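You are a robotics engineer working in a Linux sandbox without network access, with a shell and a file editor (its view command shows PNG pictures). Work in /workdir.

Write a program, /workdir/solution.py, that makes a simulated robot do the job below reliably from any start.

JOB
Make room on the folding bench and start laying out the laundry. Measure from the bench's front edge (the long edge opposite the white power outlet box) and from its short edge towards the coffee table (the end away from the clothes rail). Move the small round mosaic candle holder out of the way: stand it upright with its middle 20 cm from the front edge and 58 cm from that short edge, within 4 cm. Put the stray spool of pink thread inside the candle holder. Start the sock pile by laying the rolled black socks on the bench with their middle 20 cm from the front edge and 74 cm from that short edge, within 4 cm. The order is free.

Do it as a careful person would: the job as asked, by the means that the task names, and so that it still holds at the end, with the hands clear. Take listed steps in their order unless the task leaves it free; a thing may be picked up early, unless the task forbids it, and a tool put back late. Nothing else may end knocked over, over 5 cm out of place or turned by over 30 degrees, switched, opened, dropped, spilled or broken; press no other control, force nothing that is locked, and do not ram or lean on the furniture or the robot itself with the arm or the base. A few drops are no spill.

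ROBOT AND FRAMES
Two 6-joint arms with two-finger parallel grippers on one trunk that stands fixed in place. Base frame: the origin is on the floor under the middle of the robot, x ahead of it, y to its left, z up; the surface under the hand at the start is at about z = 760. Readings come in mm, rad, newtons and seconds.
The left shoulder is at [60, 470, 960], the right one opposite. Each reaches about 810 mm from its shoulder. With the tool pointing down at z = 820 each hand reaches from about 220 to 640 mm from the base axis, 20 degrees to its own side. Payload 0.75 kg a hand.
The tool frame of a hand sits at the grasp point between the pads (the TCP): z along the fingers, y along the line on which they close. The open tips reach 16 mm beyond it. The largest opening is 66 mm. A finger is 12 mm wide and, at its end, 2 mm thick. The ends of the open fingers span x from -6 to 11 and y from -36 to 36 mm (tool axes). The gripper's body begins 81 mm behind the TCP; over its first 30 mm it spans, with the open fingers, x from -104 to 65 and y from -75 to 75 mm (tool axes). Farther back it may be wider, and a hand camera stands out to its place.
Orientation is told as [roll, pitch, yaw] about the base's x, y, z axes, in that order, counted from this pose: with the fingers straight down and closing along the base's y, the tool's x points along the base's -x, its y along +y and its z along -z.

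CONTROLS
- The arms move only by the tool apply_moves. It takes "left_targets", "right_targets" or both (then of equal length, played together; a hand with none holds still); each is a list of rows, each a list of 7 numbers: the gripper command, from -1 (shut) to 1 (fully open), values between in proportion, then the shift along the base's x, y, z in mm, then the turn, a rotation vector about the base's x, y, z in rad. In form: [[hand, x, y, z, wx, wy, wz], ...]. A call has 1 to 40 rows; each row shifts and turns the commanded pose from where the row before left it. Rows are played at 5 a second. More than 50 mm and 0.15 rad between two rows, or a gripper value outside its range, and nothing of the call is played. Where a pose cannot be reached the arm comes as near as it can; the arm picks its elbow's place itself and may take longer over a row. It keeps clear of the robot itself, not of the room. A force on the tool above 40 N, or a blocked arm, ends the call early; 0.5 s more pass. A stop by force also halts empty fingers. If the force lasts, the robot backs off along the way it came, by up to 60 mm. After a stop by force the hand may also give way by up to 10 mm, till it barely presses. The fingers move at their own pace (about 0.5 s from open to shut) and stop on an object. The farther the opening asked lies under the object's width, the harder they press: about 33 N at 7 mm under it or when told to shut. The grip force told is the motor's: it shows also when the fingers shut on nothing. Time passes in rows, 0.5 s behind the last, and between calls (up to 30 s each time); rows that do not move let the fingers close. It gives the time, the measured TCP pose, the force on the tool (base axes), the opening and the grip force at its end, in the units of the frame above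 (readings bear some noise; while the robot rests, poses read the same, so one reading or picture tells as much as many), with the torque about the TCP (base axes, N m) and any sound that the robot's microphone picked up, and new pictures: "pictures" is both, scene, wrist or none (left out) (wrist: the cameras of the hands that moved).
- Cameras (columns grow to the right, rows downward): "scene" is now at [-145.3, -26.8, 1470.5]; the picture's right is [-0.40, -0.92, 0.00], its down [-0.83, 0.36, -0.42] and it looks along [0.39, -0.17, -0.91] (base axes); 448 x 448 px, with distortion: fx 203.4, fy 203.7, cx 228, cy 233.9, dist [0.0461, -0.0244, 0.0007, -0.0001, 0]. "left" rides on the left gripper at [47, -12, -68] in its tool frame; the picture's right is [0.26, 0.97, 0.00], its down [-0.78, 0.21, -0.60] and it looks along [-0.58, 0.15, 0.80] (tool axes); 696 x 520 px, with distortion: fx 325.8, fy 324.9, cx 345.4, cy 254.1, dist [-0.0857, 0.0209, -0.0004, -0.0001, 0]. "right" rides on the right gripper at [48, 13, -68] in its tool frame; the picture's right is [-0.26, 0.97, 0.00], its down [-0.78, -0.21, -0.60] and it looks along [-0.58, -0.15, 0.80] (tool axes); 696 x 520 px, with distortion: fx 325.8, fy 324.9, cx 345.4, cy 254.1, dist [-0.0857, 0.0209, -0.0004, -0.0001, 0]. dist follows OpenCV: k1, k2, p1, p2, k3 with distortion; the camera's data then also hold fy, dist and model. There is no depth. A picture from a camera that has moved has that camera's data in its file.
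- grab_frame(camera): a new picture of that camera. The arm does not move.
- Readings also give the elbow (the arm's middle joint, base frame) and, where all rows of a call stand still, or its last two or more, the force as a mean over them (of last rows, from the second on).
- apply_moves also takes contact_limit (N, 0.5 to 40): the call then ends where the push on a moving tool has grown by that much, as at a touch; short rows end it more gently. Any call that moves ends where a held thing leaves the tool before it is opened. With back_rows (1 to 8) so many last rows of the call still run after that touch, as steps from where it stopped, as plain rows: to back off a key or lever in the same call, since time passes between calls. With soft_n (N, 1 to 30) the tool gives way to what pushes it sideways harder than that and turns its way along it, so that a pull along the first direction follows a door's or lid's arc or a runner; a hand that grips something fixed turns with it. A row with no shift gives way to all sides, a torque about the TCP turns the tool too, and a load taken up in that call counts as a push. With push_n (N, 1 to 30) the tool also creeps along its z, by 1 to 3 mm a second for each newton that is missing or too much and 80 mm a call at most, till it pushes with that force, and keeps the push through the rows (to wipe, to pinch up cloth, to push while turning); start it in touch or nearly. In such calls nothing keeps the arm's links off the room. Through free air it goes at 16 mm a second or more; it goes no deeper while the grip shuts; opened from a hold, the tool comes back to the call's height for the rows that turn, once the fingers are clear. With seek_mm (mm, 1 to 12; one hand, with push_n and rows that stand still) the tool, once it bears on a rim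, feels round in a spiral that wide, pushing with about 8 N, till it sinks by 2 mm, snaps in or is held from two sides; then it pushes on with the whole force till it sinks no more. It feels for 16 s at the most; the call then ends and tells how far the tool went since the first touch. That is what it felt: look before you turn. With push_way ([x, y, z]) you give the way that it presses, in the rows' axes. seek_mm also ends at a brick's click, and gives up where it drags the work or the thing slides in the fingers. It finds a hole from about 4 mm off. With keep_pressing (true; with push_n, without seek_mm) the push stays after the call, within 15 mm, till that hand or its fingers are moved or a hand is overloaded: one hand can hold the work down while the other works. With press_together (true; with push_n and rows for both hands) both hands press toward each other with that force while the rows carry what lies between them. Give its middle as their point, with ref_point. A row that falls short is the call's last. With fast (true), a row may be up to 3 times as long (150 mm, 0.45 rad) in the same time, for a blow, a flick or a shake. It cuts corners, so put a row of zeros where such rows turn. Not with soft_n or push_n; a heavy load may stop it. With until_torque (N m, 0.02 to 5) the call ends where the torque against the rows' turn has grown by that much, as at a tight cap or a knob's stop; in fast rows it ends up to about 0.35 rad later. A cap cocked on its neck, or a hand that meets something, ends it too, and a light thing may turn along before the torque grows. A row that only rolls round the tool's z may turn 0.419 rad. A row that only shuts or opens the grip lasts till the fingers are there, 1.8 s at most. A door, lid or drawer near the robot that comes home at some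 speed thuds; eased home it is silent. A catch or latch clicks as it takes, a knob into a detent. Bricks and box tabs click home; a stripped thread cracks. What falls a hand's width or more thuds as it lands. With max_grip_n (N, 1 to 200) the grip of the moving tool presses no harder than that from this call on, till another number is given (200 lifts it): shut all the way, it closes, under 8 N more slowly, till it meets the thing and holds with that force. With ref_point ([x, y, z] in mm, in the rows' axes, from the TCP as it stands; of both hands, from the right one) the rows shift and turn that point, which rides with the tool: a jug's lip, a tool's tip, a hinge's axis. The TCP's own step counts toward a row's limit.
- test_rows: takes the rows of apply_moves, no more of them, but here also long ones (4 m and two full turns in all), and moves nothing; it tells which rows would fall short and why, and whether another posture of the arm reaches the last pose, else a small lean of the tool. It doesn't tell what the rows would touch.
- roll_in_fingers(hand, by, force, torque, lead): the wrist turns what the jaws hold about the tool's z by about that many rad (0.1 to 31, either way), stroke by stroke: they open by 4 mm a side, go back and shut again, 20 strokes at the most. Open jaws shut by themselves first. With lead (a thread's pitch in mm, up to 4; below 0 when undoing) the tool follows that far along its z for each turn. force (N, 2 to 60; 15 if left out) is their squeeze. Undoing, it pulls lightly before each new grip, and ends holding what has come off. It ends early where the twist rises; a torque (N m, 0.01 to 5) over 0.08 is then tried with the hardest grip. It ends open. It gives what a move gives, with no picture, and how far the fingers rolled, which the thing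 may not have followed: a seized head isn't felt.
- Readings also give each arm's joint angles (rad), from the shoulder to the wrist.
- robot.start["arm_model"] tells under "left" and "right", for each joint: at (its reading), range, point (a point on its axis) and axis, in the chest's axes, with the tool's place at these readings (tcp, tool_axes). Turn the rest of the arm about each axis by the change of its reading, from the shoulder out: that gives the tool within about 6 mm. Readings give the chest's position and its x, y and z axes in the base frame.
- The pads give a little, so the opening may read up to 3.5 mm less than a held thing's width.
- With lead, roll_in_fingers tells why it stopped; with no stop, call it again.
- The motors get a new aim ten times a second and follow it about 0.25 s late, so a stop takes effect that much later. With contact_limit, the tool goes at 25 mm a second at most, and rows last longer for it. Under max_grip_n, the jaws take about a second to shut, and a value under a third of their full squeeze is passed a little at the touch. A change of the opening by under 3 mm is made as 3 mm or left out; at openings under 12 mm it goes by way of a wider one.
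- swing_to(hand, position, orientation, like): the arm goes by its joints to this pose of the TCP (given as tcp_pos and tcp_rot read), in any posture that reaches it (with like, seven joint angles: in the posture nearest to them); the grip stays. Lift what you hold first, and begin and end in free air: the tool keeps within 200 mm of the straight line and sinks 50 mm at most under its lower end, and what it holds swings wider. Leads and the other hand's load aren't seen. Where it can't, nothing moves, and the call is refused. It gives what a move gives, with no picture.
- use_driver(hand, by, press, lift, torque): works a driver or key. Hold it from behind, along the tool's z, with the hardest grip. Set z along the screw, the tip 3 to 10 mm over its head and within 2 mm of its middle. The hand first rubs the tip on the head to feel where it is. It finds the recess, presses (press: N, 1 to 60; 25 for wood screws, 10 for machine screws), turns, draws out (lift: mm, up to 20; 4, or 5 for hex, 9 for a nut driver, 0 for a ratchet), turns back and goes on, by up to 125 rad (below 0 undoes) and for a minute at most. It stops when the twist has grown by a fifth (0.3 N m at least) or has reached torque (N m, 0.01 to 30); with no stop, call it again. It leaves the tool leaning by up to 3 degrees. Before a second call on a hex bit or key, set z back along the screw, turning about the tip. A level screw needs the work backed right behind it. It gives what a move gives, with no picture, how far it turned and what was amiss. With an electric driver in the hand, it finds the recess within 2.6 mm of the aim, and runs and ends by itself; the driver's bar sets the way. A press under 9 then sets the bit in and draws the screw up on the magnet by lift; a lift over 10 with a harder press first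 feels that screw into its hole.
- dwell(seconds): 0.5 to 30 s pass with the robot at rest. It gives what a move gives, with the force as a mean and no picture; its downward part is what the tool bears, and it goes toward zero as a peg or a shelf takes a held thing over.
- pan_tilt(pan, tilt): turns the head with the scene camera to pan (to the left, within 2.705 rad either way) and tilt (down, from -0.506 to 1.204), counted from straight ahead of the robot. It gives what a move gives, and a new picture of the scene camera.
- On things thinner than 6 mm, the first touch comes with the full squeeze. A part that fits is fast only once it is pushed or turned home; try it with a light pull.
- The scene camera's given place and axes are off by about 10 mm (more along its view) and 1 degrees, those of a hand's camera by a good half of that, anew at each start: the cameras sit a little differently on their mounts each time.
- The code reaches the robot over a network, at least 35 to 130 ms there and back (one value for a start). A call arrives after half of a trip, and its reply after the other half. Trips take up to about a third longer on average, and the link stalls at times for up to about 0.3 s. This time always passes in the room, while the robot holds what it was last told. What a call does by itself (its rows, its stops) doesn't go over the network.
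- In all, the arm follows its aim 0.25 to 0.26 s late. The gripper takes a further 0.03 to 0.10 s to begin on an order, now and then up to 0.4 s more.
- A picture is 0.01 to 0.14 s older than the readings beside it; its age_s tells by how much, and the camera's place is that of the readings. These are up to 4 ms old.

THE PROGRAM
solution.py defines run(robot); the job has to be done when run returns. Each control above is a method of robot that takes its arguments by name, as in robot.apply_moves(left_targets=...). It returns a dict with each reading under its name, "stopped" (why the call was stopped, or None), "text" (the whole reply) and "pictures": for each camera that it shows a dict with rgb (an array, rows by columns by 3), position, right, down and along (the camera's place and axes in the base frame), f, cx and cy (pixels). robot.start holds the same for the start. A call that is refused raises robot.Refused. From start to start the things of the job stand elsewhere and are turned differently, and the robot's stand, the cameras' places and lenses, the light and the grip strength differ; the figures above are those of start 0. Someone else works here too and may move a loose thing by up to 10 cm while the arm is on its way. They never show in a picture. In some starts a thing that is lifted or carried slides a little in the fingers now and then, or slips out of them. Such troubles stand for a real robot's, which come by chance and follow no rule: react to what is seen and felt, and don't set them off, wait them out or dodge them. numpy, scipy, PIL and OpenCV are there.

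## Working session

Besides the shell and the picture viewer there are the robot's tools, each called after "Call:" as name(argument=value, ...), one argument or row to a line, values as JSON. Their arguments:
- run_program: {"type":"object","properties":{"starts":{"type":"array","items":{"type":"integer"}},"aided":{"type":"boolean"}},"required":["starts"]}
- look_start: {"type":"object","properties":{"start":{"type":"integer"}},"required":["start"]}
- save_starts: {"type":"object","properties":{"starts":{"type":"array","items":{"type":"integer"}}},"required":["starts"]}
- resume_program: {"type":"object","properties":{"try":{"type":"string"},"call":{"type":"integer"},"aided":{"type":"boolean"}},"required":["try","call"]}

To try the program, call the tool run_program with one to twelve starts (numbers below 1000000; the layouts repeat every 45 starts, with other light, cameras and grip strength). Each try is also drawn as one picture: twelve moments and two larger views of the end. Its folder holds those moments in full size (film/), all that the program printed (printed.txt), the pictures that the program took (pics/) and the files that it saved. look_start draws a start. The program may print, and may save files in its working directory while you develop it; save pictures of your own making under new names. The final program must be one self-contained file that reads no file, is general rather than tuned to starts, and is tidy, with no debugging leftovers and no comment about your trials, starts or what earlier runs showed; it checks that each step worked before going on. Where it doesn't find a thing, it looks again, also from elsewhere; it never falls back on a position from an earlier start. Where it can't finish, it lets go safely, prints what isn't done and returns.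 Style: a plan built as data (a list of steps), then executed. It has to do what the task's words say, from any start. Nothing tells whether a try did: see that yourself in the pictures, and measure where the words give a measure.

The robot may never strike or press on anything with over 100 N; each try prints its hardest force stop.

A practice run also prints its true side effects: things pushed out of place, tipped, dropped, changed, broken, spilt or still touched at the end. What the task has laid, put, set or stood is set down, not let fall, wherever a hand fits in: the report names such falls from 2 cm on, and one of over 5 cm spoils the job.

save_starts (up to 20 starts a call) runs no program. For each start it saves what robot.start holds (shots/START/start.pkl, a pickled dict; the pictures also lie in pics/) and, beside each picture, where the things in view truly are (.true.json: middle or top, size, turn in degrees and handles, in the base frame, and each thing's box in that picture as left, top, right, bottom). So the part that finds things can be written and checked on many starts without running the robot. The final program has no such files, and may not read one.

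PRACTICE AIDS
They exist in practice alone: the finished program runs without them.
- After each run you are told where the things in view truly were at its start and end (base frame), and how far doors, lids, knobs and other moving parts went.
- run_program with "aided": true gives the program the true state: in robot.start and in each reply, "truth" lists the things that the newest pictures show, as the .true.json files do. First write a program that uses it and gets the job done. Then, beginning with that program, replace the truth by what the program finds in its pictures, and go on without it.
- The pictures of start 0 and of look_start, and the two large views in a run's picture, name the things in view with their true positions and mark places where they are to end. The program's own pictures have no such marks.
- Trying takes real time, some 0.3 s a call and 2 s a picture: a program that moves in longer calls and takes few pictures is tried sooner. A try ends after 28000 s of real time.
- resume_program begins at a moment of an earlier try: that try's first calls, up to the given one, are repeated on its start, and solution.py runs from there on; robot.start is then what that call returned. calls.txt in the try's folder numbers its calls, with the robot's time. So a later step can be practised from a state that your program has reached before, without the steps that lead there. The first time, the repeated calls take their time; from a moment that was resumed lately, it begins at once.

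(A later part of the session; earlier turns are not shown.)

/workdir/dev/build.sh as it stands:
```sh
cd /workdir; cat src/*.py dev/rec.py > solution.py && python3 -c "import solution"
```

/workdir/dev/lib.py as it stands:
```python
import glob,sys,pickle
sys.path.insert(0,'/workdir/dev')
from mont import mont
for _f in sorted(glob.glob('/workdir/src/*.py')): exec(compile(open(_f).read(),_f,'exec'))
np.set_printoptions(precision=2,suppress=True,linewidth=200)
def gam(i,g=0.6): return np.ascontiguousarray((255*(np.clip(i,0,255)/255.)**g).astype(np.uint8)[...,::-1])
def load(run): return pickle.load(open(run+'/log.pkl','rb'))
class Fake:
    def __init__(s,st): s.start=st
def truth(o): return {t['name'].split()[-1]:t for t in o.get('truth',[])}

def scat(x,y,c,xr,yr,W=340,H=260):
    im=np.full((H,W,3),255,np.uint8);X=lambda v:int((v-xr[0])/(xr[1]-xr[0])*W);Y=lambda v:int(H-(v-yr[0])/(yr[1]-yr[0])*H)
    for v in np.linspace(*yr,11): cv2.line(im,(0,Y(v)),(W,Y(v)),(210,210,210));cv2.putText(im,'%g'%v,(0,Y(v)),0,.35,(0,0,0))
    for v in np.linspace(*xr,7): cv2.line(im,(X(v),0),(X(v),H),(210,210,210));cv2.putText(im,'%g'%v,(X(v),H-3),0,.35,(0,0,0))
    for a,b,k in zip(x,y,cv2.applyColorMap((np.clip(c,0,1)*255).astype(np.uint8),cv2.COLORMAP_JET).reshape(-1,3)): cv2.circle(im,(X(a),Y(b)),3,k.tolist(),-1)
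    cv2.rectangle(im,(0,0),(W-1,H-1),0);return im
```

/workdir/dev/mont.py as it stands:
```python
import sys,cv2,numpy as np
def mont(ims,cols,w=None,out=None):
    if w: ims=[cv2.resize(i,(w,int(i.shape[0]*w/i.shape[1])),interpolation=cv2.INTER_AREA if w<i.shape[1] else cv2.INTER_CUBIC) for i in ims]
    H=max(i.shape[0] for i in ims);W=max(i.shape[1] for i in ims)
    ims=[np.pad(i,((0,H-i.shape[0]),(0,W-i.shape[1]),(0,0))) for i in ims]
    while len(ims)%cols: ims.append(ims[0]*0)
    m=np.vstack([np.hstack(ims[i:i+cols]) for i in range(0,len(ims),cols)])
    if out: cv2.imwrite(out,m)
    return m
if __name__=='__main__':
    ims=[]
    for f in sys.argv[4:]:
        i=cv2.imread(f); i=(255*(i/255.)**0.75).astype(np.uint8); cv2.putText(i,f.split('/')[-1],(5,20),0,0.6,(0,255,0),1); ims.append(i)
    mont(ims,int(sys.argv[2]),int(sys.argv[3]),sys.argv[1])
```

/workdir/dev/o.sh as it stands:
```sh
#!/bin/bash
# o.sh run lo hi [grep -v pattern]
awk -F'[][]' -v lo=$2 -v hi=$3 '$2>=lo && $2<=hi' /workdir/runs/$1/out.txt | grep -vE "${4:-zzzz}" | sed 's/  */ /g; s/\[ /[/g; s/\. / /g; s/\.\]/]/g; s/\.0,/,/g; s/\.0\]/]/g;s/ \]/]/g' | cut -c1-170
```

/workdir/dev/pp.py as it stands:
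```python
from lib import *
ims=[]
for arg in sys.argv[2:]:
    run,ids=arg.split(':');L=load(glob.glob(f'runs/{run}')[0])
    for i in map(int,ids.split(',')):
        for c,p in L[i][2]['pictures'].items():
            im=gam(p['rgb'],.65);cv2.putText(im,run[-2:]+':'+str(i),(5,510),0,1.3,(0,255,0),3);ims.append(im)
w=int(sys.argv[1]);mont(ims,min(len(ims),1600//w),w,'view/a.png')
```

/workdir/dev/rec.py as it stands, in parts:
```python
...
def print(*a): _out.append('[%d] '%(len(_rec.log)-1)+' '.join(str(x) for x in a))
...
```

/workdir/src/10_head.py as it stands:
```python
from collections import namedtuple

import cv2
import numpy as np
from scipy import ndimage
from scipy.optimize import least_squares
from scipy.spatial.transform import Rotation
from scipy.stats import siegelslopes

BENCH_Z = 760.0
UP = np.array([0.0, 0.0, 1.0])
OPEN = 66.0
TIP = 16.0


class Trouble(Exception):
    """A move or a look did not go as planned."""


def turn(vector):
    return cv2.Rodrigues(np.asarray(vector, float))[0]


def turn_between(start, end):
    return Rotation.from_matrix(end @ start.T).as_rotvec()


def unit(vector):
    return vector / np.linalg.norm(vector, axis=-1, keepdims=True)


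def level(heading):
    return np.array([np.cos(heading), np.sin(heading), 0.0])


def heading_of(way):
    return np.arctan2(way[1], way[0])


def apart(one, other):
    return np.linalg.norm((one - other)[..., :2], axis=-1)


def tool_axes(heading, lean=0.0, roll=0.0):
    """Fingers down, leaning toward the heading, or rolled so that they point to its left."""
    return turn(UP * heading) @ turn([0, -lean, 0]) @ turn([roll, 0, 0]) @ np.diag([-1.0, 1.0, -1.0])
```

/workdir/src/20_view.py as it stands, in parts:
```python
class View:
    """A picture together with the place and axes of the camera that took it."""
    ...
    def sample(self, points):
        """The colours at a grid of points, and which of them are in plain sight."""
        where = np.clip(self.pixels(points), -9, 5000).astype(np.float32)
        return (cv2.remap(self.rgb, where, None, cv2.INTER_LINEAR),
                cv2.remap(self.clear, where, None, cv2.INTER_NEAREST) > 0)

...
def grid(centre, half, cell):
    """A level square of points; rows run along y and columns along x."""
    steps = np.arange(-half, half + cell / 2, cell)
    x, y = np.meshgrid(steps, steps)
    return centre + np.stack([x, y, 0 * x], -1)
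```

```bash
cd /workdir && grep -HE "While|done" runs/010_*/out.txt | cut -c10-210; echo; bash dev/o.sh 010_start17 40 100 "edge|note|easiest|move"
```

```text
start0/out.txt:[13] While trying to stand the candle holder in its place: the candle holder is no longer where it was
start0/out.txt:[108] All done.
start10/out.txt:[50] While trying to put the spool into the candle holder: the thread spool is no longer where it was
start10/out.txt:[118] All done.
start11/out.txt:[106] All done.
start12/out.txt:[105] All done.
start13/out.txt:[103] All done.
start15/out.txt:[106] All done.
start17/out.txt:[15] While trying to stand the candle holder in its place: the candle holder is no longer where it was
start17/out.txt:[95] While trying to lay the socks in their place: the fingers do not get round the rolled socks
start17/out.txt:[104] While trying to lay the socks in their place: the fingers do not get round the rolled socks
start17/out.txt:[113] While trying to lay the socks in their place: the fingers do not get round the rolled socks
start17/out.txt:[122] While trying to lay the socks in their place: the fingers do not get round the rolled socks
start17/out.txt:[135] While trying to lay the socks in their place: the fingers do not get round the rolled socks
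start17/out.txt:[144] While trying to lay the socks in their place: the fingers do not get round the rolled socks
start17/out.txt:[153] While trying to lay the socks in their place: the fingers do not get round the rolled socks
start17/out.txt:[162] While trying to lay the socks in their place: the fingers do not get round the rolled socks
start17/out.txt:[164] Not done: lay the socks in their place
start2/out.txt:[104] All done.
start4/out.txt:[104] All done.
start6/out.txt:[35] While trying to stand the candle holder in its place: the arm was stopped (stopped in row 1 (right hand): the force on the tool passed its limit at 40 N (the readings are from after
start6/out.txt:[112] All done.
start7/out.txt:[13] While trying to stand the candle holder in its place: the candle holder is no longer where it was
start7/out.txt:[109] All done.
start8/out.txt:[15] While trying to stand the candle holder in its place: the candle holder is no longer where it was
start8/out.txt:[110] All done.

[44] SNAP down w 3.5 tcp [229 -330 828] ([247, -346, 795], 1) ([561, -114, 781], 0) ([234, -201, 781], None)
[46] SNAP open w 8.6 tcp [229 -330 829] ([248, -346, 795], 3) ([561, -114, 781], 0) ([234, -201, 781], None)
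[49] seen
[51] seen ('candle holder', ([237., -348., 828]), ([-9., -1]))
[53] seen ('candle holder', ([236., -348., 828]), ([-10., -1]))
[55] seen ('candle holder', ([236., -348., 828]), ([-10., -1]))
[55] STEP put the spool into the candle holder
[57] seen ('thread spool', ([551., -117., 803]), ([-10., -3]))
[59] seen ('thread spool', ([552., -115., 803]), ([-9., -1]))
[61] seen ('thread spool', ([550., -115., 803]), ([-11., -1]))
[63] SNAP at grip w 47.8 tcp [550 -114 811] ([246, -347, 794], 0) ([561, -114, 781], 0) ([234, -201, 781], None)
[64] in hand [4.25 -2.49 8]
[64] route [426.56 -205.63 803.01] 28.0
[66] SNAP lifted w 26.7 tcp [548 -113 836] ([246, -347, 794], 0) ([559, -113, 808], 0) ([234, -201, 781], None)
[69] SNAP carried w 26.7 tcp [303 -296 833] ([246, -347, 794], 0) ([313, -294, 803], 1) ([234, -201, 781], None)
[72] seen ('candle holder', ([237., -347., 828]), ([-9., -0]))
[74] SNAP over w 26.7 tcp [238 -346 899] ([246, -347, 794], 0) ([248, -345, 870], 1) ([234, -201, 781], None)
[80] SNAP in w 26.7 tcp [237 -345 848] ([246, -347, 794], 0) ([248, -342, 819], 1) ([234, -201, 781], None)
[84] SNAP released w 17.6 tcp [236 -344 848] ([246, -347, 794], 0) ([246, -347, 780], 87) ([234, -201, 781], None)
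[87] seen ('candle holder', ([236., -348., 828]), ([-10., -1]))
[87] STEP lay the socks in their place
[89] seen ('rolled socks', ([223., -206., 783]), ([-11., -5]))
[91] seen ('rolled socks', ([225., -206., 783]), ([-9., -5]))
[93] seen ('rolled socks', ([225., -205., 783]), ([-9., -4]))
[95] SNAP at grip w 65.9 tcp [222 -202 807] ([246, -347, 794], 0) ([246, -347, 780], 87) ([234, -201, 781], None)
[95] While trying to lay the socks in their place: the fingers do not get round the rolled socks
[96] STEP lay the socks in their place
[98] seen ('rolled socks', ([222., -207., 783]), ([-12., -6]))
[100] seen ('rolled socks', ([224., -205., 783]), ([-10., -4]))
```

```bash
cd /workdir && bash dev/o.sh 010_start17 87 104 "edge|note"; echo; bash dev/o.sh 010_start6 15 44 "edge|note"; python3 dev/pp.py 400 010_start17:49,91,93,95,80,84 010_start6:22,26
```

```text
[87] seen ('candle holder', ([236., -348., 828]), ([-10., -1]))
[87] STEP lay the socks in their place
[87] easiest [0 0] 0.0
[88] move [226 -200 910] [2.2 -1.1 0.7] [0 0 -0.01] q [1.02 -0 2.09 -0.03 1.01 0.04] F [-6.6 -12.1 -2.3] w 65.9
[89] seen ('rolled socks', ([223., -206., 783]), ([-11., -5]))
[89] easiest [2.5 0] 0.5
[90] move [220 -204 884] [-0.4 2.1 2.4] [0 -0.01 0.01] q [1.05 0.03 2.15 -0.04 0.92 -1.42] F [2.7 3.3 6.4] w 65.9
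[91] seen ('rolled socks', ([225., -206., 783]), ([-9., -5]))
[92] move [222 -204 844] [-0.5 1.6 0.9] [0 0 -0] q [1.04 0.12 2.2 -0.03 0.78 -1.43] F [-0.3 3.1 7.5] w 65.9
[93] seen ('rolled socks', ([225., -205., 783]), ([-9., -4]))
[94] move [222 -203 784] [-0 0.5 22.6] [0 0 -0] q [1.03 0.23 2.23 -0.03 0.64 -1.42] F [0.9 2.9 6.9] w 65.9
[95] SNAP at grip w 65.9 tcp [222 -202 807] ([246, -347, 794], 0) ([246, -347, 780], 87) ([234, -201, 781], None)
[95] While trying to lay the socks in their place: the fingers do not get round the rolled socks
[96] move [222 -202 885] [-0 -1.9 19.4] [-0 0.01 0] q [1.03 -0.01 2.12 -0.02 0.99 -1.44] F [-1.1 -0.6 -10.9] w 65.9
[96] STEP lay the socks in their place
[96] easiest [0 0] 0.0
[97] move [225 -205 910] [-0.6 -0.2 1.1] [0 0 0] q [1.02 -0.02 2.11 -0.03 1.01 0.04] F [-0.8 1 -10.3] w 65.9
[98] seen ('rolled socks', ([222., -207., 783]), ([-12., -6]))
[98] easiest [2.5 0] 0.5
[99] move [219 -205 884] [-0.5 2.3 1.1] [-0 -0.01 -0.01] q [1.05 0.03 2.16 -0.04 0.92 -1.41] F [-0.4 -1 6.1] w 65.9
[100] seen ('rolled socks', ([224., -205., 783]), ([-10., -4]))
[101] move [222 -203 844] [0.1 0.8 0.6] [0.01 -0 0] q [1.03 0.12 2.21 -0.03 0.77 -1.45] F [0.8 3.1 6.8] w 65.9
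[102] seen ('rolled socks', ([225., -205., 783]), ([-9., -4]))
[103] move [222 -203 784] [2 -0.6 21.6] [-0 -0.01 -0] q [1.03 0.23 2.23 -0.04 0.64 -1.42] F [2.7 3.4 7.2] w 65.9
[104] SNAP at grip w 65.9 tcp [224 -203 806] ([246, -347, 794], 0) ([246, -347, 780], 87) ([234, -201, 781], None)
[104] While trying to lay the socks in their place: the fingers do not get round the rolled socks

[15] seen ('thread spool', ([555., -156., 803]), ([3., 9])) ('candle holder', ([436., -116., 828]), ([3., 7]))
[16] move [439 -114 857] [-0.3 -1.4 -0.9] [-0.01 0 -0] q [0.95 0.66 1.4 -0.65 1.17 0.17] F [-3.4 -2.4 4.2] w 17.0
[17] seen ('thread spool', ([554., -156., 803]), ([2., 9])) ('candle holder', ([437., -116., 828]), ([4., 7]))
[18] move [457 -123 827] [-0.4 1.4 0.9] [0 -0 -0] q [0.91 0.72 1.39 -0.68 1.1 0.19] F [-11.9 -13.7 3.7] w 17.0
[19] SNAP at grip w 17.0 tcp [457 -121 828] ([433, -123, 794], 0) ([552, -165, 781], 0) ([304, -130, 781], None)
[20] easiest [-0.25] 0.5
[20] route [422.08 -215.03 828] 28.0
[21] move [458 -121 855] [-0.4 -0.5 -0] [0.01 -0 -0] q [0.91 0.67 1.38 -0.66 1.14 0.15] F [-0.6 -1.2 -9.8] w 3.3
[22] SNAP lifted w 3.3 tcp [457 -121 855] ([433, -120, 824], 8) ([552, -165, 781], 0) ([304, -130, 781], None)
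[23] move [442 -222 855] [-1.6 1.1 -2.7] [0 0 -0] q [0.86 0.5 1.79 -0.92 1.07 0.47] F [10.7 14.1 -7.5] w 3.3
[24] move [330 -292 855] [-2 -2.9 -3.2] [-0.01 0.01 -0] q [0.99 0.26 2.23 -0.88 1.1 0.78] F [9 9.5 -8.8] w 3.3
[25] SNAP carried w 3.3 tcp [327 -295 852] ([307, -289, 818], 2) ([552, -165, 781], 0) ([304, -130, 781], None)
[26] move [330 -292 841] [-0.2 0.7 -0.9] [-0.01 0.01 0] q [0.99 0.3 2.22 -0.9 1.07 0.81] F [-7.2 -8.8 3.6] w 3.3
[27] move [330 -292 838] [-0.1 1.4 -0] [0.01 -0 -0] q [0.99 0.3 2.22 -0.9 1.06 0.82] F [0.9 2.4 4.5] w 3.3
[28] move [330 -292 835] [0.1 1 -0.4] [0 -0 0] q [0.99 0.31 2.23 -0.91 1.06 0.83] F [1.3 3.3 5] w 3.3
[29] move [330 -292 832] [-0.4 0.1 -0.7] [-0 0 0] q [0.99 0.32 2.23 -0.91 1.05 0.84] F [-0.7 1.2 4.5] w 3.3
[30] move [330 -292 829] [-0.1 0.7 -0.1] [0 0 0] q [0.99 0.33 2.23 -0.92 1.05 0.85] F [-1.7 1.1 4.9] w 3.3
[31] move [330 -292 826] [1.2 0 2.1] [-0.01 -0 0.01] q [0.99 0.33 2.23 -0.93 1.05 0.85] F [-2.5 0.3 9.7] w 3.3
[32] move [330 -292 823] [2.3 0.1 4.8] [-0.01 -0.01 0.01] q [0.99 0.34 2.23 -0.93 1.04 0.85] F [-5.9 -3.7 18.9] w 3.3
[33] move [332 -292 828] [-0.1 -0.2 -0.6] [-0 0 -0] q [0.99 0.34 2.23 -0.93 1.04 0.86] F [-4.3 -5.2 9.6] w 3.3
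[34] SNAP down w 3.3 tcp [332 -292 827] ([310, -286, 794], 0) ([552, -165, 781], 0) ([304, -130, 781], None)
[35] While trying to stand the candle holder in its place: the arm was stopped (stopped in row 1 (right hand): the force on the tool passed its limit at 40 N (the reading
[36] SNAP mishap w 8.5 tcp [332 -291 829] ([310, -285, 795], 1) ([552, -165, 781], 0) ([304, -130, 781], None)
[37] move [332 -291 826] [0.8 -0 2.3] [-0 -0 0] q [0.99 0.34 2.23 -0.94 1.04 0.86] F [-5.2 -4.6 15.4] w 7.8
[38] move [332 -291 823] [1.2 0.4 4.7] [-0.01 -0.01 0.01] q [0.99 0.34 2.23 -0.95 1.04 0.86] F [-7 -2.2 27.6] w 6.7
[39] move [333 -291 828] [0.4 0.3 0.1] [-0 0 0.01] q [0.99 0.34 2.23 -0.95 1.04 0.86] F [-7 -1.6 20.5] w 7.0
[40] SNAP down w 7.0 tcp [333 -291 828] ([312, -285, 795], 2) ([552, -165, 781], 0) ([304, -130, 781], None)
[42] SNAP open w 7.0 tcp [333 -291 828] ([312, -285, 795], 2) ([552, -165, 781], 0) ([304, -130, 781], None)
[43] move [292 -254 885] [-3 -1.4 -4.3] [-0 0.01 -0] q [1.16 0.21 2.15 -0.77 1.25 0.76] F [0.2 -3.6 -7.9] w 8.9
[43] easiest [0 0] 0.0
[44] move [332 -291 910] [-1 -2.2 0.3] [-0.01 -0.01 0.01] q [0.56 0.01 2.08 -0.01 1.09 -0.02] F [-10.8 -5.6 -3.6] w 65.9
```

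View /workdir/view/a.png

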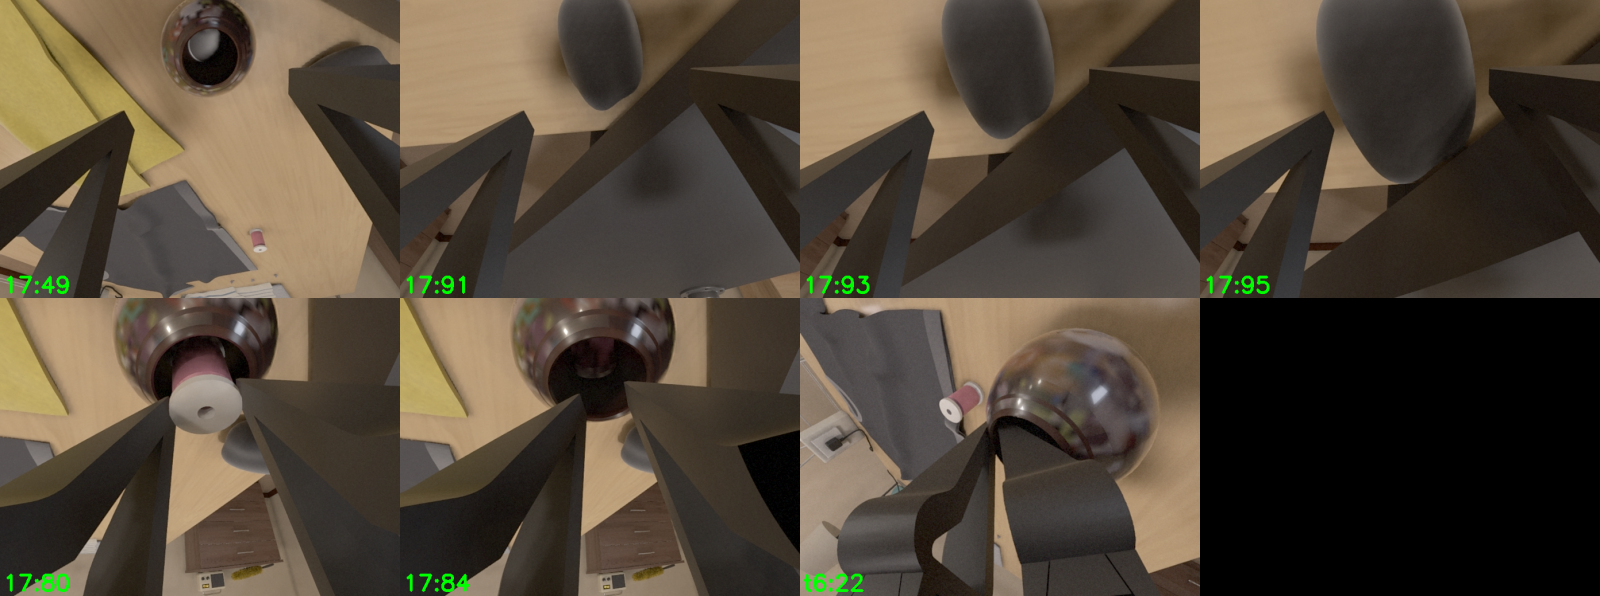

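```bash
cd /workdir && python3 - <<'E'
import pickle
L=pickle.load(open('runs/010_start17/log.pkl','rb'))
for i in (94,):print(L[i][2]['text'][:900]);print({k:v for k,v in L[i][2].items() if k not in('text','pictures') and not k.startswith(('left','right'))})
L=pickle.load(open('runs/010_start6/log.pkl','rb'))
print(L[35][2]['stopped'],L[35][2]['right_wrist_force'])
import glob,re,collections
C=collections.Counter()
for r in sorted(glob.glob('runs/010_*')+glob.glob('runs/009_*')):
    for i,(n,k,o) in enumerate(pickle.load(open(r+'/log.pkl','rb'))):
        if n=='apply_moves':
            for l in o['text'].split('\n'):
                if not re.match(r'(left|right)_|t:|chest|head',l): C[(re.sub(r'[-\d.]+','#',l)[:170],r[5:] if not re.match('(played|ok|done)',l) else '')]+=1
for k,v in C.items():print(v,k)
E
```

```text
t: 120.7
left_tcp_pos: [323.9, 447.2, 1050.2]
left_tcp_rot: [0.016, -0.004, 0.002]
left_wrist_force: [0.8, 0.4, -1.0]
left_ft_torque: [0.03, 0.0, 0.01]
left_width: 65.9
left_grasp_force: 0.1
left_joint angles: [0.098, -0.311, 0.0, 1.929, -0.016, 1.524, 0.099]
left_elbow: [24.9, 472.9, 1264.1]
right_tcp_pos: [227.9, -194.2, 806.9]
right_tcp_rot: [-0.042, 0.014, 2.484]
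right_wrist_force: [0.9, 2.9, 6.9]
right_ft_torque: [-0.28, 0.23, -0.06]
right_width: 65.9
right_grasp_force: 0.0
right_joint angles: [1.035, 0.227, 0.0, 2.231, -0.031, 0.644, -1.424]
right_elbow: [124.0, -362.0, 1239.0]
right hand out of reach, approached as far as the arm can: row 5 (row 5: the arm would meet the robot's body; short by 5.0 mm and 0.0 rad)
right joints allow a turn about the tool's z of: [0.0, -1.222]
chest position: [0.1, 0.0, 960.1]
chest axes: [[1.0, 0.0, 0.0], [0.0, 1.0, 0.0], [0.0, 0.0, 1.0]]
head pan,
{'stopped': None, 't': 120.7, 'chest position': [0.1, 0.0, 960.1], 'chest axes': [[1.0, 0.0, 0.0], [0.0, 1.0, 0.0], [0.0, 0.0, 1.0]], 'head pan, tilt': [-1.299, 0.602], 'truth': [{'name': 'mosaic candle holder', 'centre': [246.0, -347.0, 794.0], 'size': [78.0, 76.0, 68.0], 'yaw': -118.0, 'tilt': 0, 'foot_top_z': [760.0, 828.0]}, {'name': 'front of the bench', 'top': [248.0, -247.0, 760.0], 'size': [200.0, 200.0], 'yaw': -135.0}, {'name': 'rolled socks', 'centre': [234.0, -201.0, 781.0], 'corners': [[250.0, -243.0, 774.0], [276.0, -210.0, 782.0], [224.0, -163.0, 773.0], [194.0, -199.0, 788.0]], 'top_z': 806.0}, {'name': 'washcloth', 'centre': [372.0, -497.0, 766.0], 'corners': [[324.0, -654.0, 767.0], [529.0, -442.0, 768.0], [381.0, -330.0, 763.0], [207.0, -568.0, 763.0]], 'top_z': 779.0, 'own_corners': [[381.0, -330.0, 763.0], [207.0, -568.0, 763.0], [240.0, -535.0, 769.0], [474.0, -363.0, 763.0]], 'lies_open': 0.59}]}
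stopped in row 1 (right hand): the force on the tool passed its limit at 40 N (the readings are from after the stop); the commanded pose is now the measured one [0.7, 0.1, 0.1]
117 ("right joints allow a turn about the tool's z of: [#, #]", '009_start0')
142 ("right joints allow a turn about the tool's z of: [#, #]", '009_start1')
1 ("left joints allow a turn about the tool's z of: [#, #]", '009_start1')
153 ("right joints allow a turn about the tool's z of: [#, #]", '009_start12')
1 ("left joints allow a turn about the tool's z of: [#, #]", '009_start12')
136 ("right joints allow a turn about the tool's z of: [#, #]", '009_start14')
1 ("left joints allow a turn about the tool's z of: [#, #]", '009_start14')
118 ("right joints allow a turn about the tool's z of: [#, #]", '009_start18')
138 ("right joints allow a turn about the tool's z of: [#, #]", '009_start25')
1 ("left joints allow a turn about the tool's z of: [#, #]", '009_start25')
133 ("right joints allow a turn about the tool's z of: [#, #]", '009_start3')
1 ("left joints allow a turn about the tool's z of: [#, #]", '009_start3')
184 ("right joints allow a turn about the tool's z of: [#, #]", '009_start4')
1 ("left joints allow a turn about the tool's z of: [#, #]", '009_start4')
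1 ('heard: thud', '009_start4')
1 ("right hand out of reach, approached as far as the arm can: row # (row #: the arm would meet the robot's body; short by # mm and # rad)", '009_start4')
134 ("right joints allow a turn about the tool's z of: [#, #]", '009_start5')
1 ("left joints allow a turn about the tool's z of: [#, #]", '009_start5')
1 ("right joints allow a turn about the tool's z of: [#, #]", '009_start6')
1 ("left joints allow a turn about the tool's z of: [#, #]", '009_start6')
116 ("right joints allow a turn about the tool's z of: [#, #]", '009_start7')
1 ("left joints allow a turn about the tool's z of: [#, #]", '009_start7')
141 ("right joints allow a turn about the tool's z of: [#, #]", '009_start9')
1 ("left joints allow a turn about the tool's z of: [#, #]", '009_start9')
66 ("right joints allow a turn about the tool's z of: [#, #]", '010_start0')
72 ("right joints allow a turn about the tool's z of: [#, #]", '010_start10')
1 ("left joints allow a turn about the tool's z of: [#, #]", '010_start10')
65 ("right joints allow a turn about the tool's z of: [#, #]", '010_start11')
1 ("left joints allow a turn about the tool's z of: [#, #]", '010_start11')
64 ("right joints allow a turn about the tool's z of: [#, #]", '010_start12')
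1 ("left joints allow a turn about the tool's z of: [#, #]", '010_start12')
63 ("right joints allow a turn about the tool's z of: [#, #]", '010_start13')
1 ("left joints allow a turn about the tool's z of: [#, #]", '010_start13')
65 ("right joints allow a turn about the tool's z of: [#, #]", '010_start15')
1 ("left joints allow a turn about the tool's z of: [#, #]", '010_start15')
94 ("right joints allow a turn about the tool's z of: [#, #]", '010_start17')
1 ("left joints allow a turn about the tool's z of: [#, #]", '010_start17')
8 ("right hand out of reach, approached as far as the arm can: row # (row #: the arm would meet the robot's body; short by # mm and # rad)", '010_start17')
63 ("right joints allow a turn about the tool's z of: [#, #]", '010_start2')
1 ("left joints allow a turn about the tool's z of: [#, #]", '010_start2')
64 ("right joints allow a turn about the tool's z of: [#, #]", '010_start4')
1 ("left joints allow a turn about the tool's z of: [#, #]", '010_start4')
2 ("right hand out of reach, approached as far as the arm can: row # (row #: the arm would meet the robot's body; short by # mm and # rad)", '010_start4')
69 ("right joints allow a turn about the tool's z of: [#, #]", '010_start6')
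1 ("left joints allow a turn about the tool's z of: [#, #]", '010_start6')
50 ('stops so far: #, the hardest at # N', '010_start6')
1 ('stopped in row # (right hand): the force on the tool passed its limit at # N (the readings are from after the stop); the commanded pose is now the measured one', '010_start6')
67 ("right joints allow a turn about the tool's z of: [#, #]", '010_start7')
1 ("left joints allow a turn about the tool's z of: [#, #]", '010_start7')
67 ("right joints allow a turn about the tool's z of: [#, #]", '010_start8')
1 ("left joints allow a turn about the tool's z of: [#, #]", '010_start8')
```

```bash
cd /workdir && cat > dev/t34.py <<'E'
from lib import *
for r in ('009_start4','010_start4','010_start17'):
    L=load('runs/'+r)
    for i,(n,k,o) in enumerate(L[:100]+L[100:]*(r!='010_start17')):
        if 'out of reach' in o.get('text',''):
            print(r,i,o['right_tcp_pos'],o['right_tcp_rot'],o['right_width'],[l for l in o['text'].split('\n') if 'out of' in l][0][60:])
L=load('runs/010_start17')
for n,k,o in L:
    if n=='pan_tilt' and k['tilt']>1.1:
        v=View(o['pictures']['scene']);break
ims=[]
for z in (860,890):
    im=gam(v.sample(grid(np.array([100,-300,z]),400,1.6))[0],.6)
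    for x in range(-100,301,50): cv2.line(im,(int((x+300)/1.6),0),(int((x+300)/1.6),500),(0,255,0) if x==0 else (0,0,255))
    ims.append(im)
mont(ims,2,500,'view/a.png')
E
python3 dev/t34.py
```

```text
009_start4 219 [230.2, -200.0, 793.1] [-0.007, -0.014, 2.532] 66.0 ow 7 (row 7: the arm would meet the robot's body; short by 8.0 mm and 0.0 rad)
010_start4 29 [258.9, -363.6, 828.5] [-0.733, 0.024, 0.735] 3.0 ow 1 (row 1: the arm would meet the robot's body; short by 3.0 mm and 0.0 rad)
010_start4 30 [258.9, -363.5, 828.4] [-0.733, 0.024, 0.735] 3.0 ow 2 (row 2: the arm would meet the robot's body; short by 4.0 mm and 0.0 rad)
010_start17 94 [227.9, -194.2, 806.9] [-0.042, 0.014, 2.484] 65.9 ow 5 (row 5: the arm would meet the robot's body; short by 5.0 mm and 0.0 rad)
```

View /workdir/view/a.png

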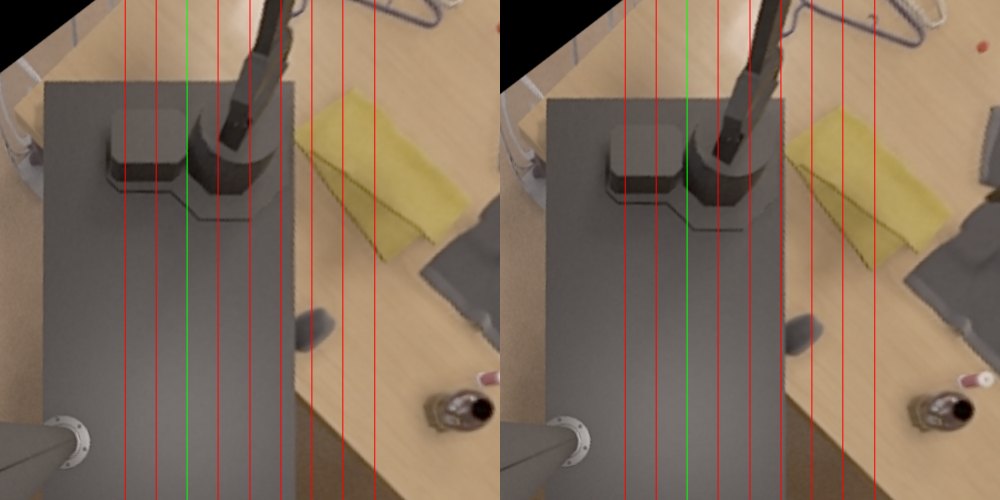

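View /workdir/runs/010_start17/film.png

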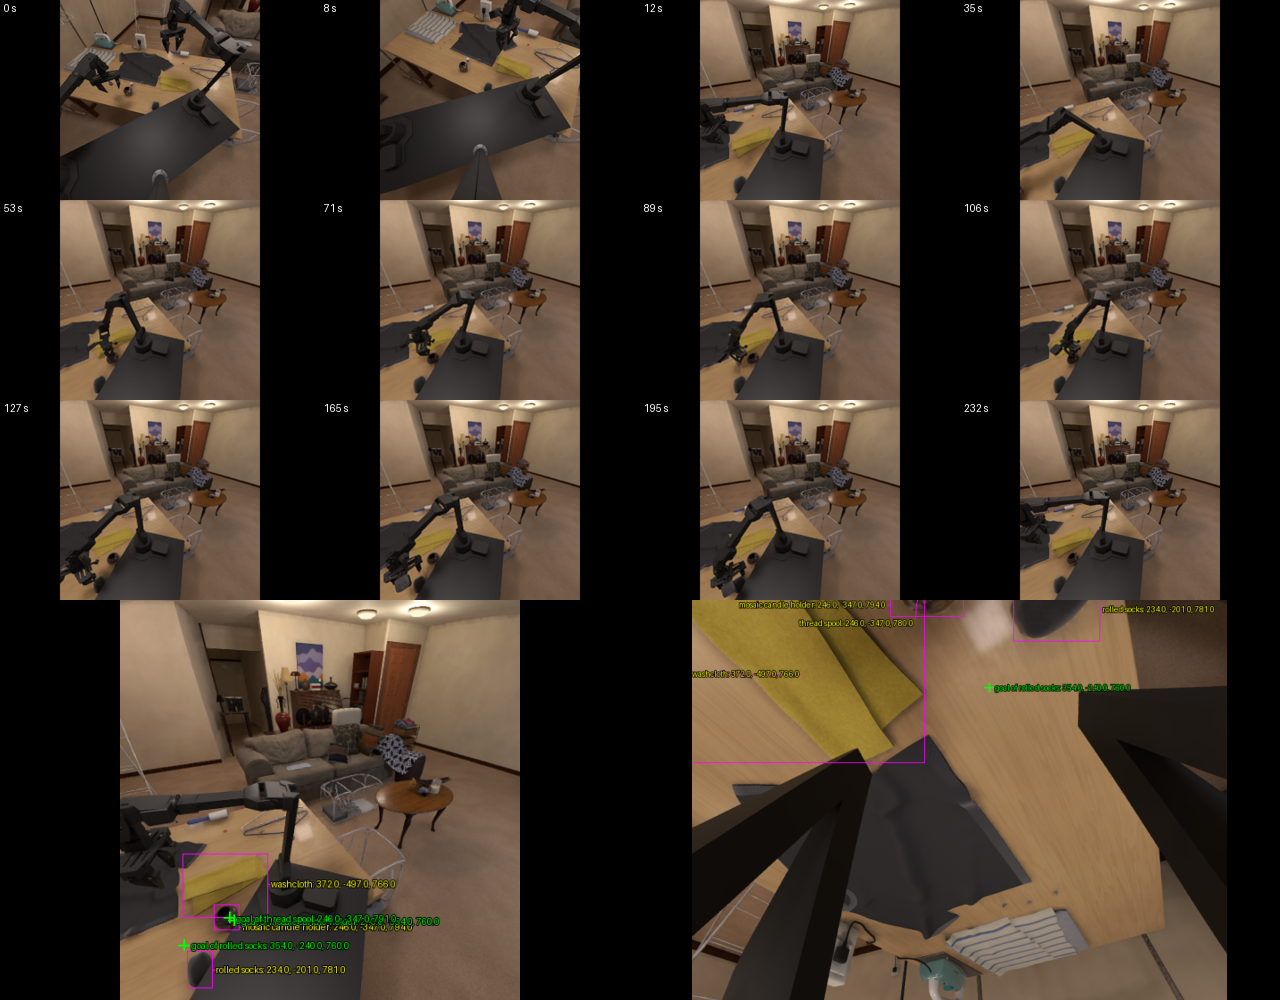

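```bash
cd /workdir && cat src/10_head.py > solution.py && cat >> solution.py <<'E'

import pickle,re
def run(robot):
    p0=np.array(robot.start['right_tcp_pos']);R0=Rotation.from_euler('xyz',robot.start['right_tcp_rot']).as_matrix()@np.diag([-1.,1,-1])
    rng=np.random.default_rng(0);out=[]
    for k in range(330):
        g=1 if k%3 else -1
        h=rng.uniform(-1.0,2.7);lean=rng.uniform(-.3,.6)*(k%4==1);roll=rng.uniform(-.85,.85)*(k%4>=2)
        R=tool_axes(h,lean,roll);down=k%5==0
        p=np.array([rng.uniform(170,230),rng.uniform(-200,-100),930]) if down else np.array([320,rng.uniform(-200,-100),rng.uniform(770,860)])
        d=np.array([0,0,-4.]) if down else np.array([-4.,0,0])
        rows=[[g,*map(float,p-p0),*map(float,turn_between(R0,R))]]+[[g,*map(float,d),0,0,0]]*39
        o=robot.test_rows(right_targets=rows)
        if k<2: print({a:str(b)[:700] for a,b in o.items()})
        out.append((g,p,R,d,o['text']))
    pickle.dump(out,open('probe.pkl','wb'))
E
```

```text
(no output)
```

Call:
run_program(
  starts=[17],
  aided=true,
)

```text
start 17: the program ran to its end; ended at 42 s after 330 calls; force stops 0; side effects: none; picture: runs/011_start17/film.png
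truly, at the start (base frame, mm): mosaic candle holder middle [491.0, -56.0, 794.0], turned -137.0 degrees; front of the bench top [248.0, -247.0, 760.0], turned -135.0 degrees; thread spool middle [561.0, -114.0, 781.0], turned -8.0 degrees; rolled socks middle [234.0, -201.0, 781.0]; washcloth middle [372.0, -497.0, 766.0], its own corners [[381.0, -330.0, 763.0], [207.0, -568.0, 763.0], [240.0, -535.0, 769.0], [474.0, -363.0, 763.0]], 59% lying open
truly, at the end (base frame, mm): mosaic candle holder middle [491.0, -56.0, 794.0], turned -137.0 degrees; front of the bench top [248.0, -247.0, 760.0], turned -135.0 degrees; thread spool middle [561.0, -114.0, 781.0], turned -8.0 degrees; rolled socks middle [234.0, -201.0, 781.0]; washcloth middle [372.0, -497.0, 766.0], its own corners [[381.0, -330.0, 763.0], [207.0, -568.0, 763.0], [240.0, -535.0, 769.0], [474.0, -363.0, 763.0]], 59% lying open
{'stopped': 'None', 'text': "right hand would fall short: row 23, 24, 25, 26, 27, 28, 29, 30, 31, 32, 33, 34, 35, 36, 37, 38, 39, 40 (row 23: the arm would meet the robot's body; short by 6.0 mm and 0.0 rad; no clear posture reaches the last pose from here)", 'right hand would fall short': "row 23, 24, 25, 26, 27, 28, 29, 30, 31, 32, 33, 34, 35, 36, 37, 38, 39, 40 (row 23: the arm would meet the robot's body; short by 6.0 mm and 0.0 rad; no clear posture reaches the last pose from here)", 'truth': "[{'name': 'mosaic candle holder', 'centre': [491.0, -56.0, 794.0], 'size': [78.0, 76.0, 68.0], 'yaw': -137.0, 'tilt': 0, 'foot_top_z': [760.0, 828.0]}, {'name': 'front of the bench', 'top': [248.0, -247.0, 760.0], 'size': [200.0, 200.0], 'yaw': -135.0}, {'name': 'thread spool', 'centre': [561.0, -114.0, 781.0], 'size': [28.0, 28.0, 43.0], 'yaw': -8.0, 'tilt': 0, 'foot_top_z':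 [760.0, 803.0]}, {'name': 'rolled socks', 'centre': [234.0, -201.0, 781.0], 'corners': [[250.0, -243.0, 774.0], [276.0, -210.0, 782.0], [224.0, -163.0, 773.0], [194.0, -199.0, 788.0]], 'top_z': 806.0}, {'name': 'washcloth', 'centre': [372.0, -497.0, 766.0], 'corners': [[324.0, -654.0, 767.0], [529.0, -442.0, 768.0], [38", 'pictures': '{}'}
{'stopped': 'None', 'text': 'every row is in reach', 'every row is in reach': '', 'truth': "[{'name': 'mosaic candle holder', 'centre': [491.0, -56.0, 794.0], 'size': [78.0, 76.0, 68.0], 'yaw': -137.0, 'tilt': 0, 'foot_top_z': [760.0, 828.0]}, {'name': 'front of the bench', 'top': [248.0, -247.0, 760.0], 'size': [200.0, 200.0], 'yaw': -135.0}, {'name': 'thread spool', 'centre': [561.0, -114.0, 781.0], 'size': [28.0, 28.0, 43.0], 'yaw': -8.0, 'tilt': 0, 'foot_top_z': [760.0, 803.0]}, {'name': 'rolled socks', 'centre': [234.0, -201.0, 781.0], 'corners': [[250.0, -243.0, 774.0], [276.0, -210.0, 782.0], [224.0, -163.0, 773.0], [194.0, -199.0, 788.0]], 'top_z': 806.0}, {'name': 'washcloth', 'centre': [372.0, -497.0, 766.0], 'corners': [[324.0, -654.0, 767.0], [529.0, -442.0, 768.0], [38", 'pictures': '{}'}
```

```bash
cd /workdir && sh dev/build.sh; cat > dev/t35.py <<'E'
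from lib import *
import re,collections
D=pickle.load(open('runs/011_start17/probe.pkl','rb'));X=[];F=[];C=collections.Counter()
for g,p,R,d,t in D:
    m=re.search(r'\(row (\d+): ([^;]*);',t)
    C[m and (m[2],int(m[1])>1)]+=1
    if m and 'body' in m[2] and int(m[1])>1: X.append((g,p+d*(int(m[1])-1.5),R,d))
    elif not m: F.append((g,p+39*d,R,d))
print(C)
P=np.array([x[1] for x in X]);R=np.array([x[2] for x in X]);G=np.array([x[0] for x in X]);dn=np.array([x[3][2]<0 for x in X])
def gap(q,P,R):
    s=q[2:].reshape(-1,4);c=P[:,None]+np.einsum('nij,kj->nki',R,s[:,:3])
    d=c[...,[0,2]]-q[:2]
    return (np.linalg.norm(np.maximum(d,0),axis=-1)+np.minimum(d.max(-1),0)-s[:,3]).min(1)
q0=np.r_[160,885, 0,0,-5,36, 0,0,-50,42, 0,45,-95,35, 0,-45,-95,35, 45,10,-85,30, -75,0,-110,32, 0,0,-140,45]
f=least_squares(lambda q:np.r_[gap(q,P,R),(q-q0)/15],q0,loss='soft_l1',f_scale=3);print(f.x[:2],f.x[2:].reshape(-1,4))
r=gap(f.x,P,R)
for m in (G>0,G<0,dn):print(m.sum(),np.percentile(r[m],[0,5,25,50,75,95,100]))
print(np.sort(gap(f.x,np.array([x[1] for x in F]),np.array([x[2] for x in F])))[:8])
v=(R[:,2,2]<-.999)&~dn&(G>0);h=np.arctan2(-R[:,1,0],-R[:,0,0]);o=np.argsort(h[v]);print(' '.join('%.1f:%d,%d'%tuple(a) for a in np.c_[h,P[:,[0,2]]][v][o]))
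E
python3 dev/t35.py
```

```text
Counter({("the arm would meet the robot's body", True): 290, None: 35, ('the arm would meet the other arm', False): 2, ('the arm would meet the other arm', True): 2, ('joint 6 at its end (1 is at the shoulder)', False): 1})
[167.2  825.99] [[   2.72   33.66   -0.67   21.27]
 [  -3.04    1.13  -52.72   38.19]
 [  -0.43   32.81  -46.01   41.43]
 [ -12.6   -36.75  -29.58   46.99]
 [  46.24   12.41  -87.17   26.39]
 [ -75.55   -0.89 -107.49   34.07]
 [  -8.4     9.75  -96.31   69.23]]
194 [-20.07  -5.36  -2.04  -0.15   1.82   6.19  11.99]
96 [-9.66 -4.81 -2.06 -0.05  2.27  8.02 15.35]
59 [-5.15 -3.19 -1.89  0.19  2.1   4.56 11.58]
[-10.81  -2.25  -2.24  -2.18  -1.61   1.89   2.59   3.22]
-1.0:218,825 -0.9:238,784 -0.9:218,825 -0.8:206,846 -0.8:214,831 -0.7:206,845 -0.7:214,828 -0.7:206,844 -0.7:210,833 -0.4:198,845 -0.3:194,840 -0.1:210,771 0.0:206,773 0.1:198,809 0.2:206,796 0.2:218,783 0.3:218,778 0.4:210,807 0.4:198,839 0.4:214,808 0.7:210,832 0.7:226,798 0.9:206,847 1.0:230,806 1.1:218,832 1.1:230,805 1.1:218,827 1.2:230,807 1.2:234,800 1.3:242,780 1.3:238,780 1.5:214,836 1.5:214,837 1.5:230,799 1.5:210,846 1.6:222,817 1.6:234,778 1.6:222,821 1.8:210,846 1.8:230,807 2.0:230,802 2.2:210,839 2.3:206,840 2.4:230,796 2.4:194,848
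```

```bash
cd /workdir && cat >> dev/t35.py <<'E'
print('----')
def gap2(q,P,R):
    back=np.linspace(-16,110,15);c=P[:,None]-back[:,None]*R[:,None,:,2];d=c[...,[0,2]]-q[:2]
    return (np.linalg.norm(np.maximum(d,0),axis=-1)-q[2]-q[3]*back).min(1)
def gap3(q,P,R):
    back=np.linspace(-16,110,15);o=[]
    for s in (-1,1):
        c=P[:,None]-back[:,None]*R[:,None,:,2]+s*q[4]*R[:,None,:,1];d=c[...,[0,2]]-q[:2]
        o.append((np.linalg.norm(np.maximum(d,0),axis=-1)-np.minimum(q[2]+q[3]*back,q[5])).min(1))
    return np.min(o,0)
for fn,q0 in ((gap2,np.r_[165,830,36,.4]),(gap3,np.r_[165,830,20,.4,33,50])):
    f=least_squares(lambda q:np.r_[fn(q,P,R),(q-q0)/15],q0,loss='soft_l1',f_scale=3);print(f.x);r=fn(f.x,P,R)
    for m in (G>0,G<0,dn):print(m.sum(),np.percentile(r[m],[0,5,25,50,75,95,100]))
for lean in (0,.2,.4,.6):
    print(lean,[fn(f.x,*[a[None] for a in (np.array([234,-201,768])-tool_axes(2.5,lean,ro)@[3.5,0,16],tool_axes(2.5,lean,ro))]) for ro in (0,.15,.3)])
E
python3 dev/t35.py | sed -n '/----/,$p'
```

```text
----
[242.4  869.94   0.     0.  ]
194 [-0.   -0.   -0.   -0.   -0.   -0.    0.22]
96 [-0. -0. -0. -0. -0. -0. -0.]
59 [-0. -0. -0. -0. -0. -0. -0.]
[182.84 834.27   4.7    0.34  34.23  30.87]
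194 [-10.18  -4.71  -1.56   0.43   1.07   4.09  13.16]
96 [-8.53 -3.75 -1.46  0.33  0.82  4.2  19.12]
59 [-3.73 -2.02  0.38  0.65  0.77  1.58  4.19]
0 [array([4.61]), array([12.14]), array([19.37])]
0.2 [array([15.87]), array([23.76]), array([30.52])]
0.4 [array([26.74]), array([30.69]), array([32.93])]
0.6 [array([29.13]), array([31.68]), array([34.62])]
```

```bash
cd /workdir && sed -i '/----/,$d' dev/t35.py && cat >> dev/t35.py <<'E'
print('----')
def gap4(q,P,R):
    back=np.linspace(-16,110,15);o=[]
    for s in (-1,1):
        c=P[:,None]-back[:,None]*R[:,None,:,2]+s*q[4]*R[:,None,:,1];d=c[...,[0,2]]-q[:2]
        o.append((np.linalg.norm(np.maximum(d,0),axis=-1)-q[2]-q[3]*back).min(1))
    return np.min(o,0)
for q0,sp in ((np.r_[160,825,36,.4,0],np.r_[.1,.3,30,1,.001]),(np.r_[160,825,20,.4,30],np.r_[.1,.3,30,1,20])):
    fn=gap4;f=least_squares(lambda q:np.r_[fn(q,P,R),(q-q0)/sp],q0,loss='soft_l1',f_scale=3);print(f.x);r=fn(f.x,P,R)
    for m in (G>0,G<0,dn):print(m.sum(),np.percentile(r[m],[0,5,25,50,75,95,100]))
    for lean in (0,.2,.4,.6):
        print(lean,np.ravel([fn(f.x,*[a[None] for a in (np.array([234,-201,768])-tool_axes(2.5,lean,ro)@[3.5,0,16],tool_axes(2.5,lean,ro))]) for ro in (0,.15,.3)]))
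E
python3 dev/t35.py | sed -n '/----/,$p'
```

```text
----
[160.27 810.33  50.74   0.47   0.  ]
194 [-38.9  -25.27 -10.12  -0.45   6.89   9.94  12.63]
96 [-22.56 -18.63  -8.44   1.04   7.2   11.2   12.03]
59 [-38.9  -22.68 -12.24  -4.4    4.61  11.13  11.57]
0 [-0.49  5.53 10.7 ]
0.2 [10.33 15.87 20.51]
0.4 [19.57 24.41 27.92]
0.6 [27.35 28.19 28.19]
[175.15 824.25  13.18   0.38  34.72]
194 [-24.18  -6.91  -2.85   0.14   2.13   4.71  13.07]
96 [-17.93  -4.74  -1.81   0.17   2.3    5.57  11.67]
59 [-3.49 -3.38 -2.51 -0.31  2.04  4.    5.74]
0 [ 4.29 11.71 18.49]
0.2 [14.8  22.06 28.34]
0.4 [24.3  30.21 32.49]
0.6 [28.63 31.21 34.2 ]
```

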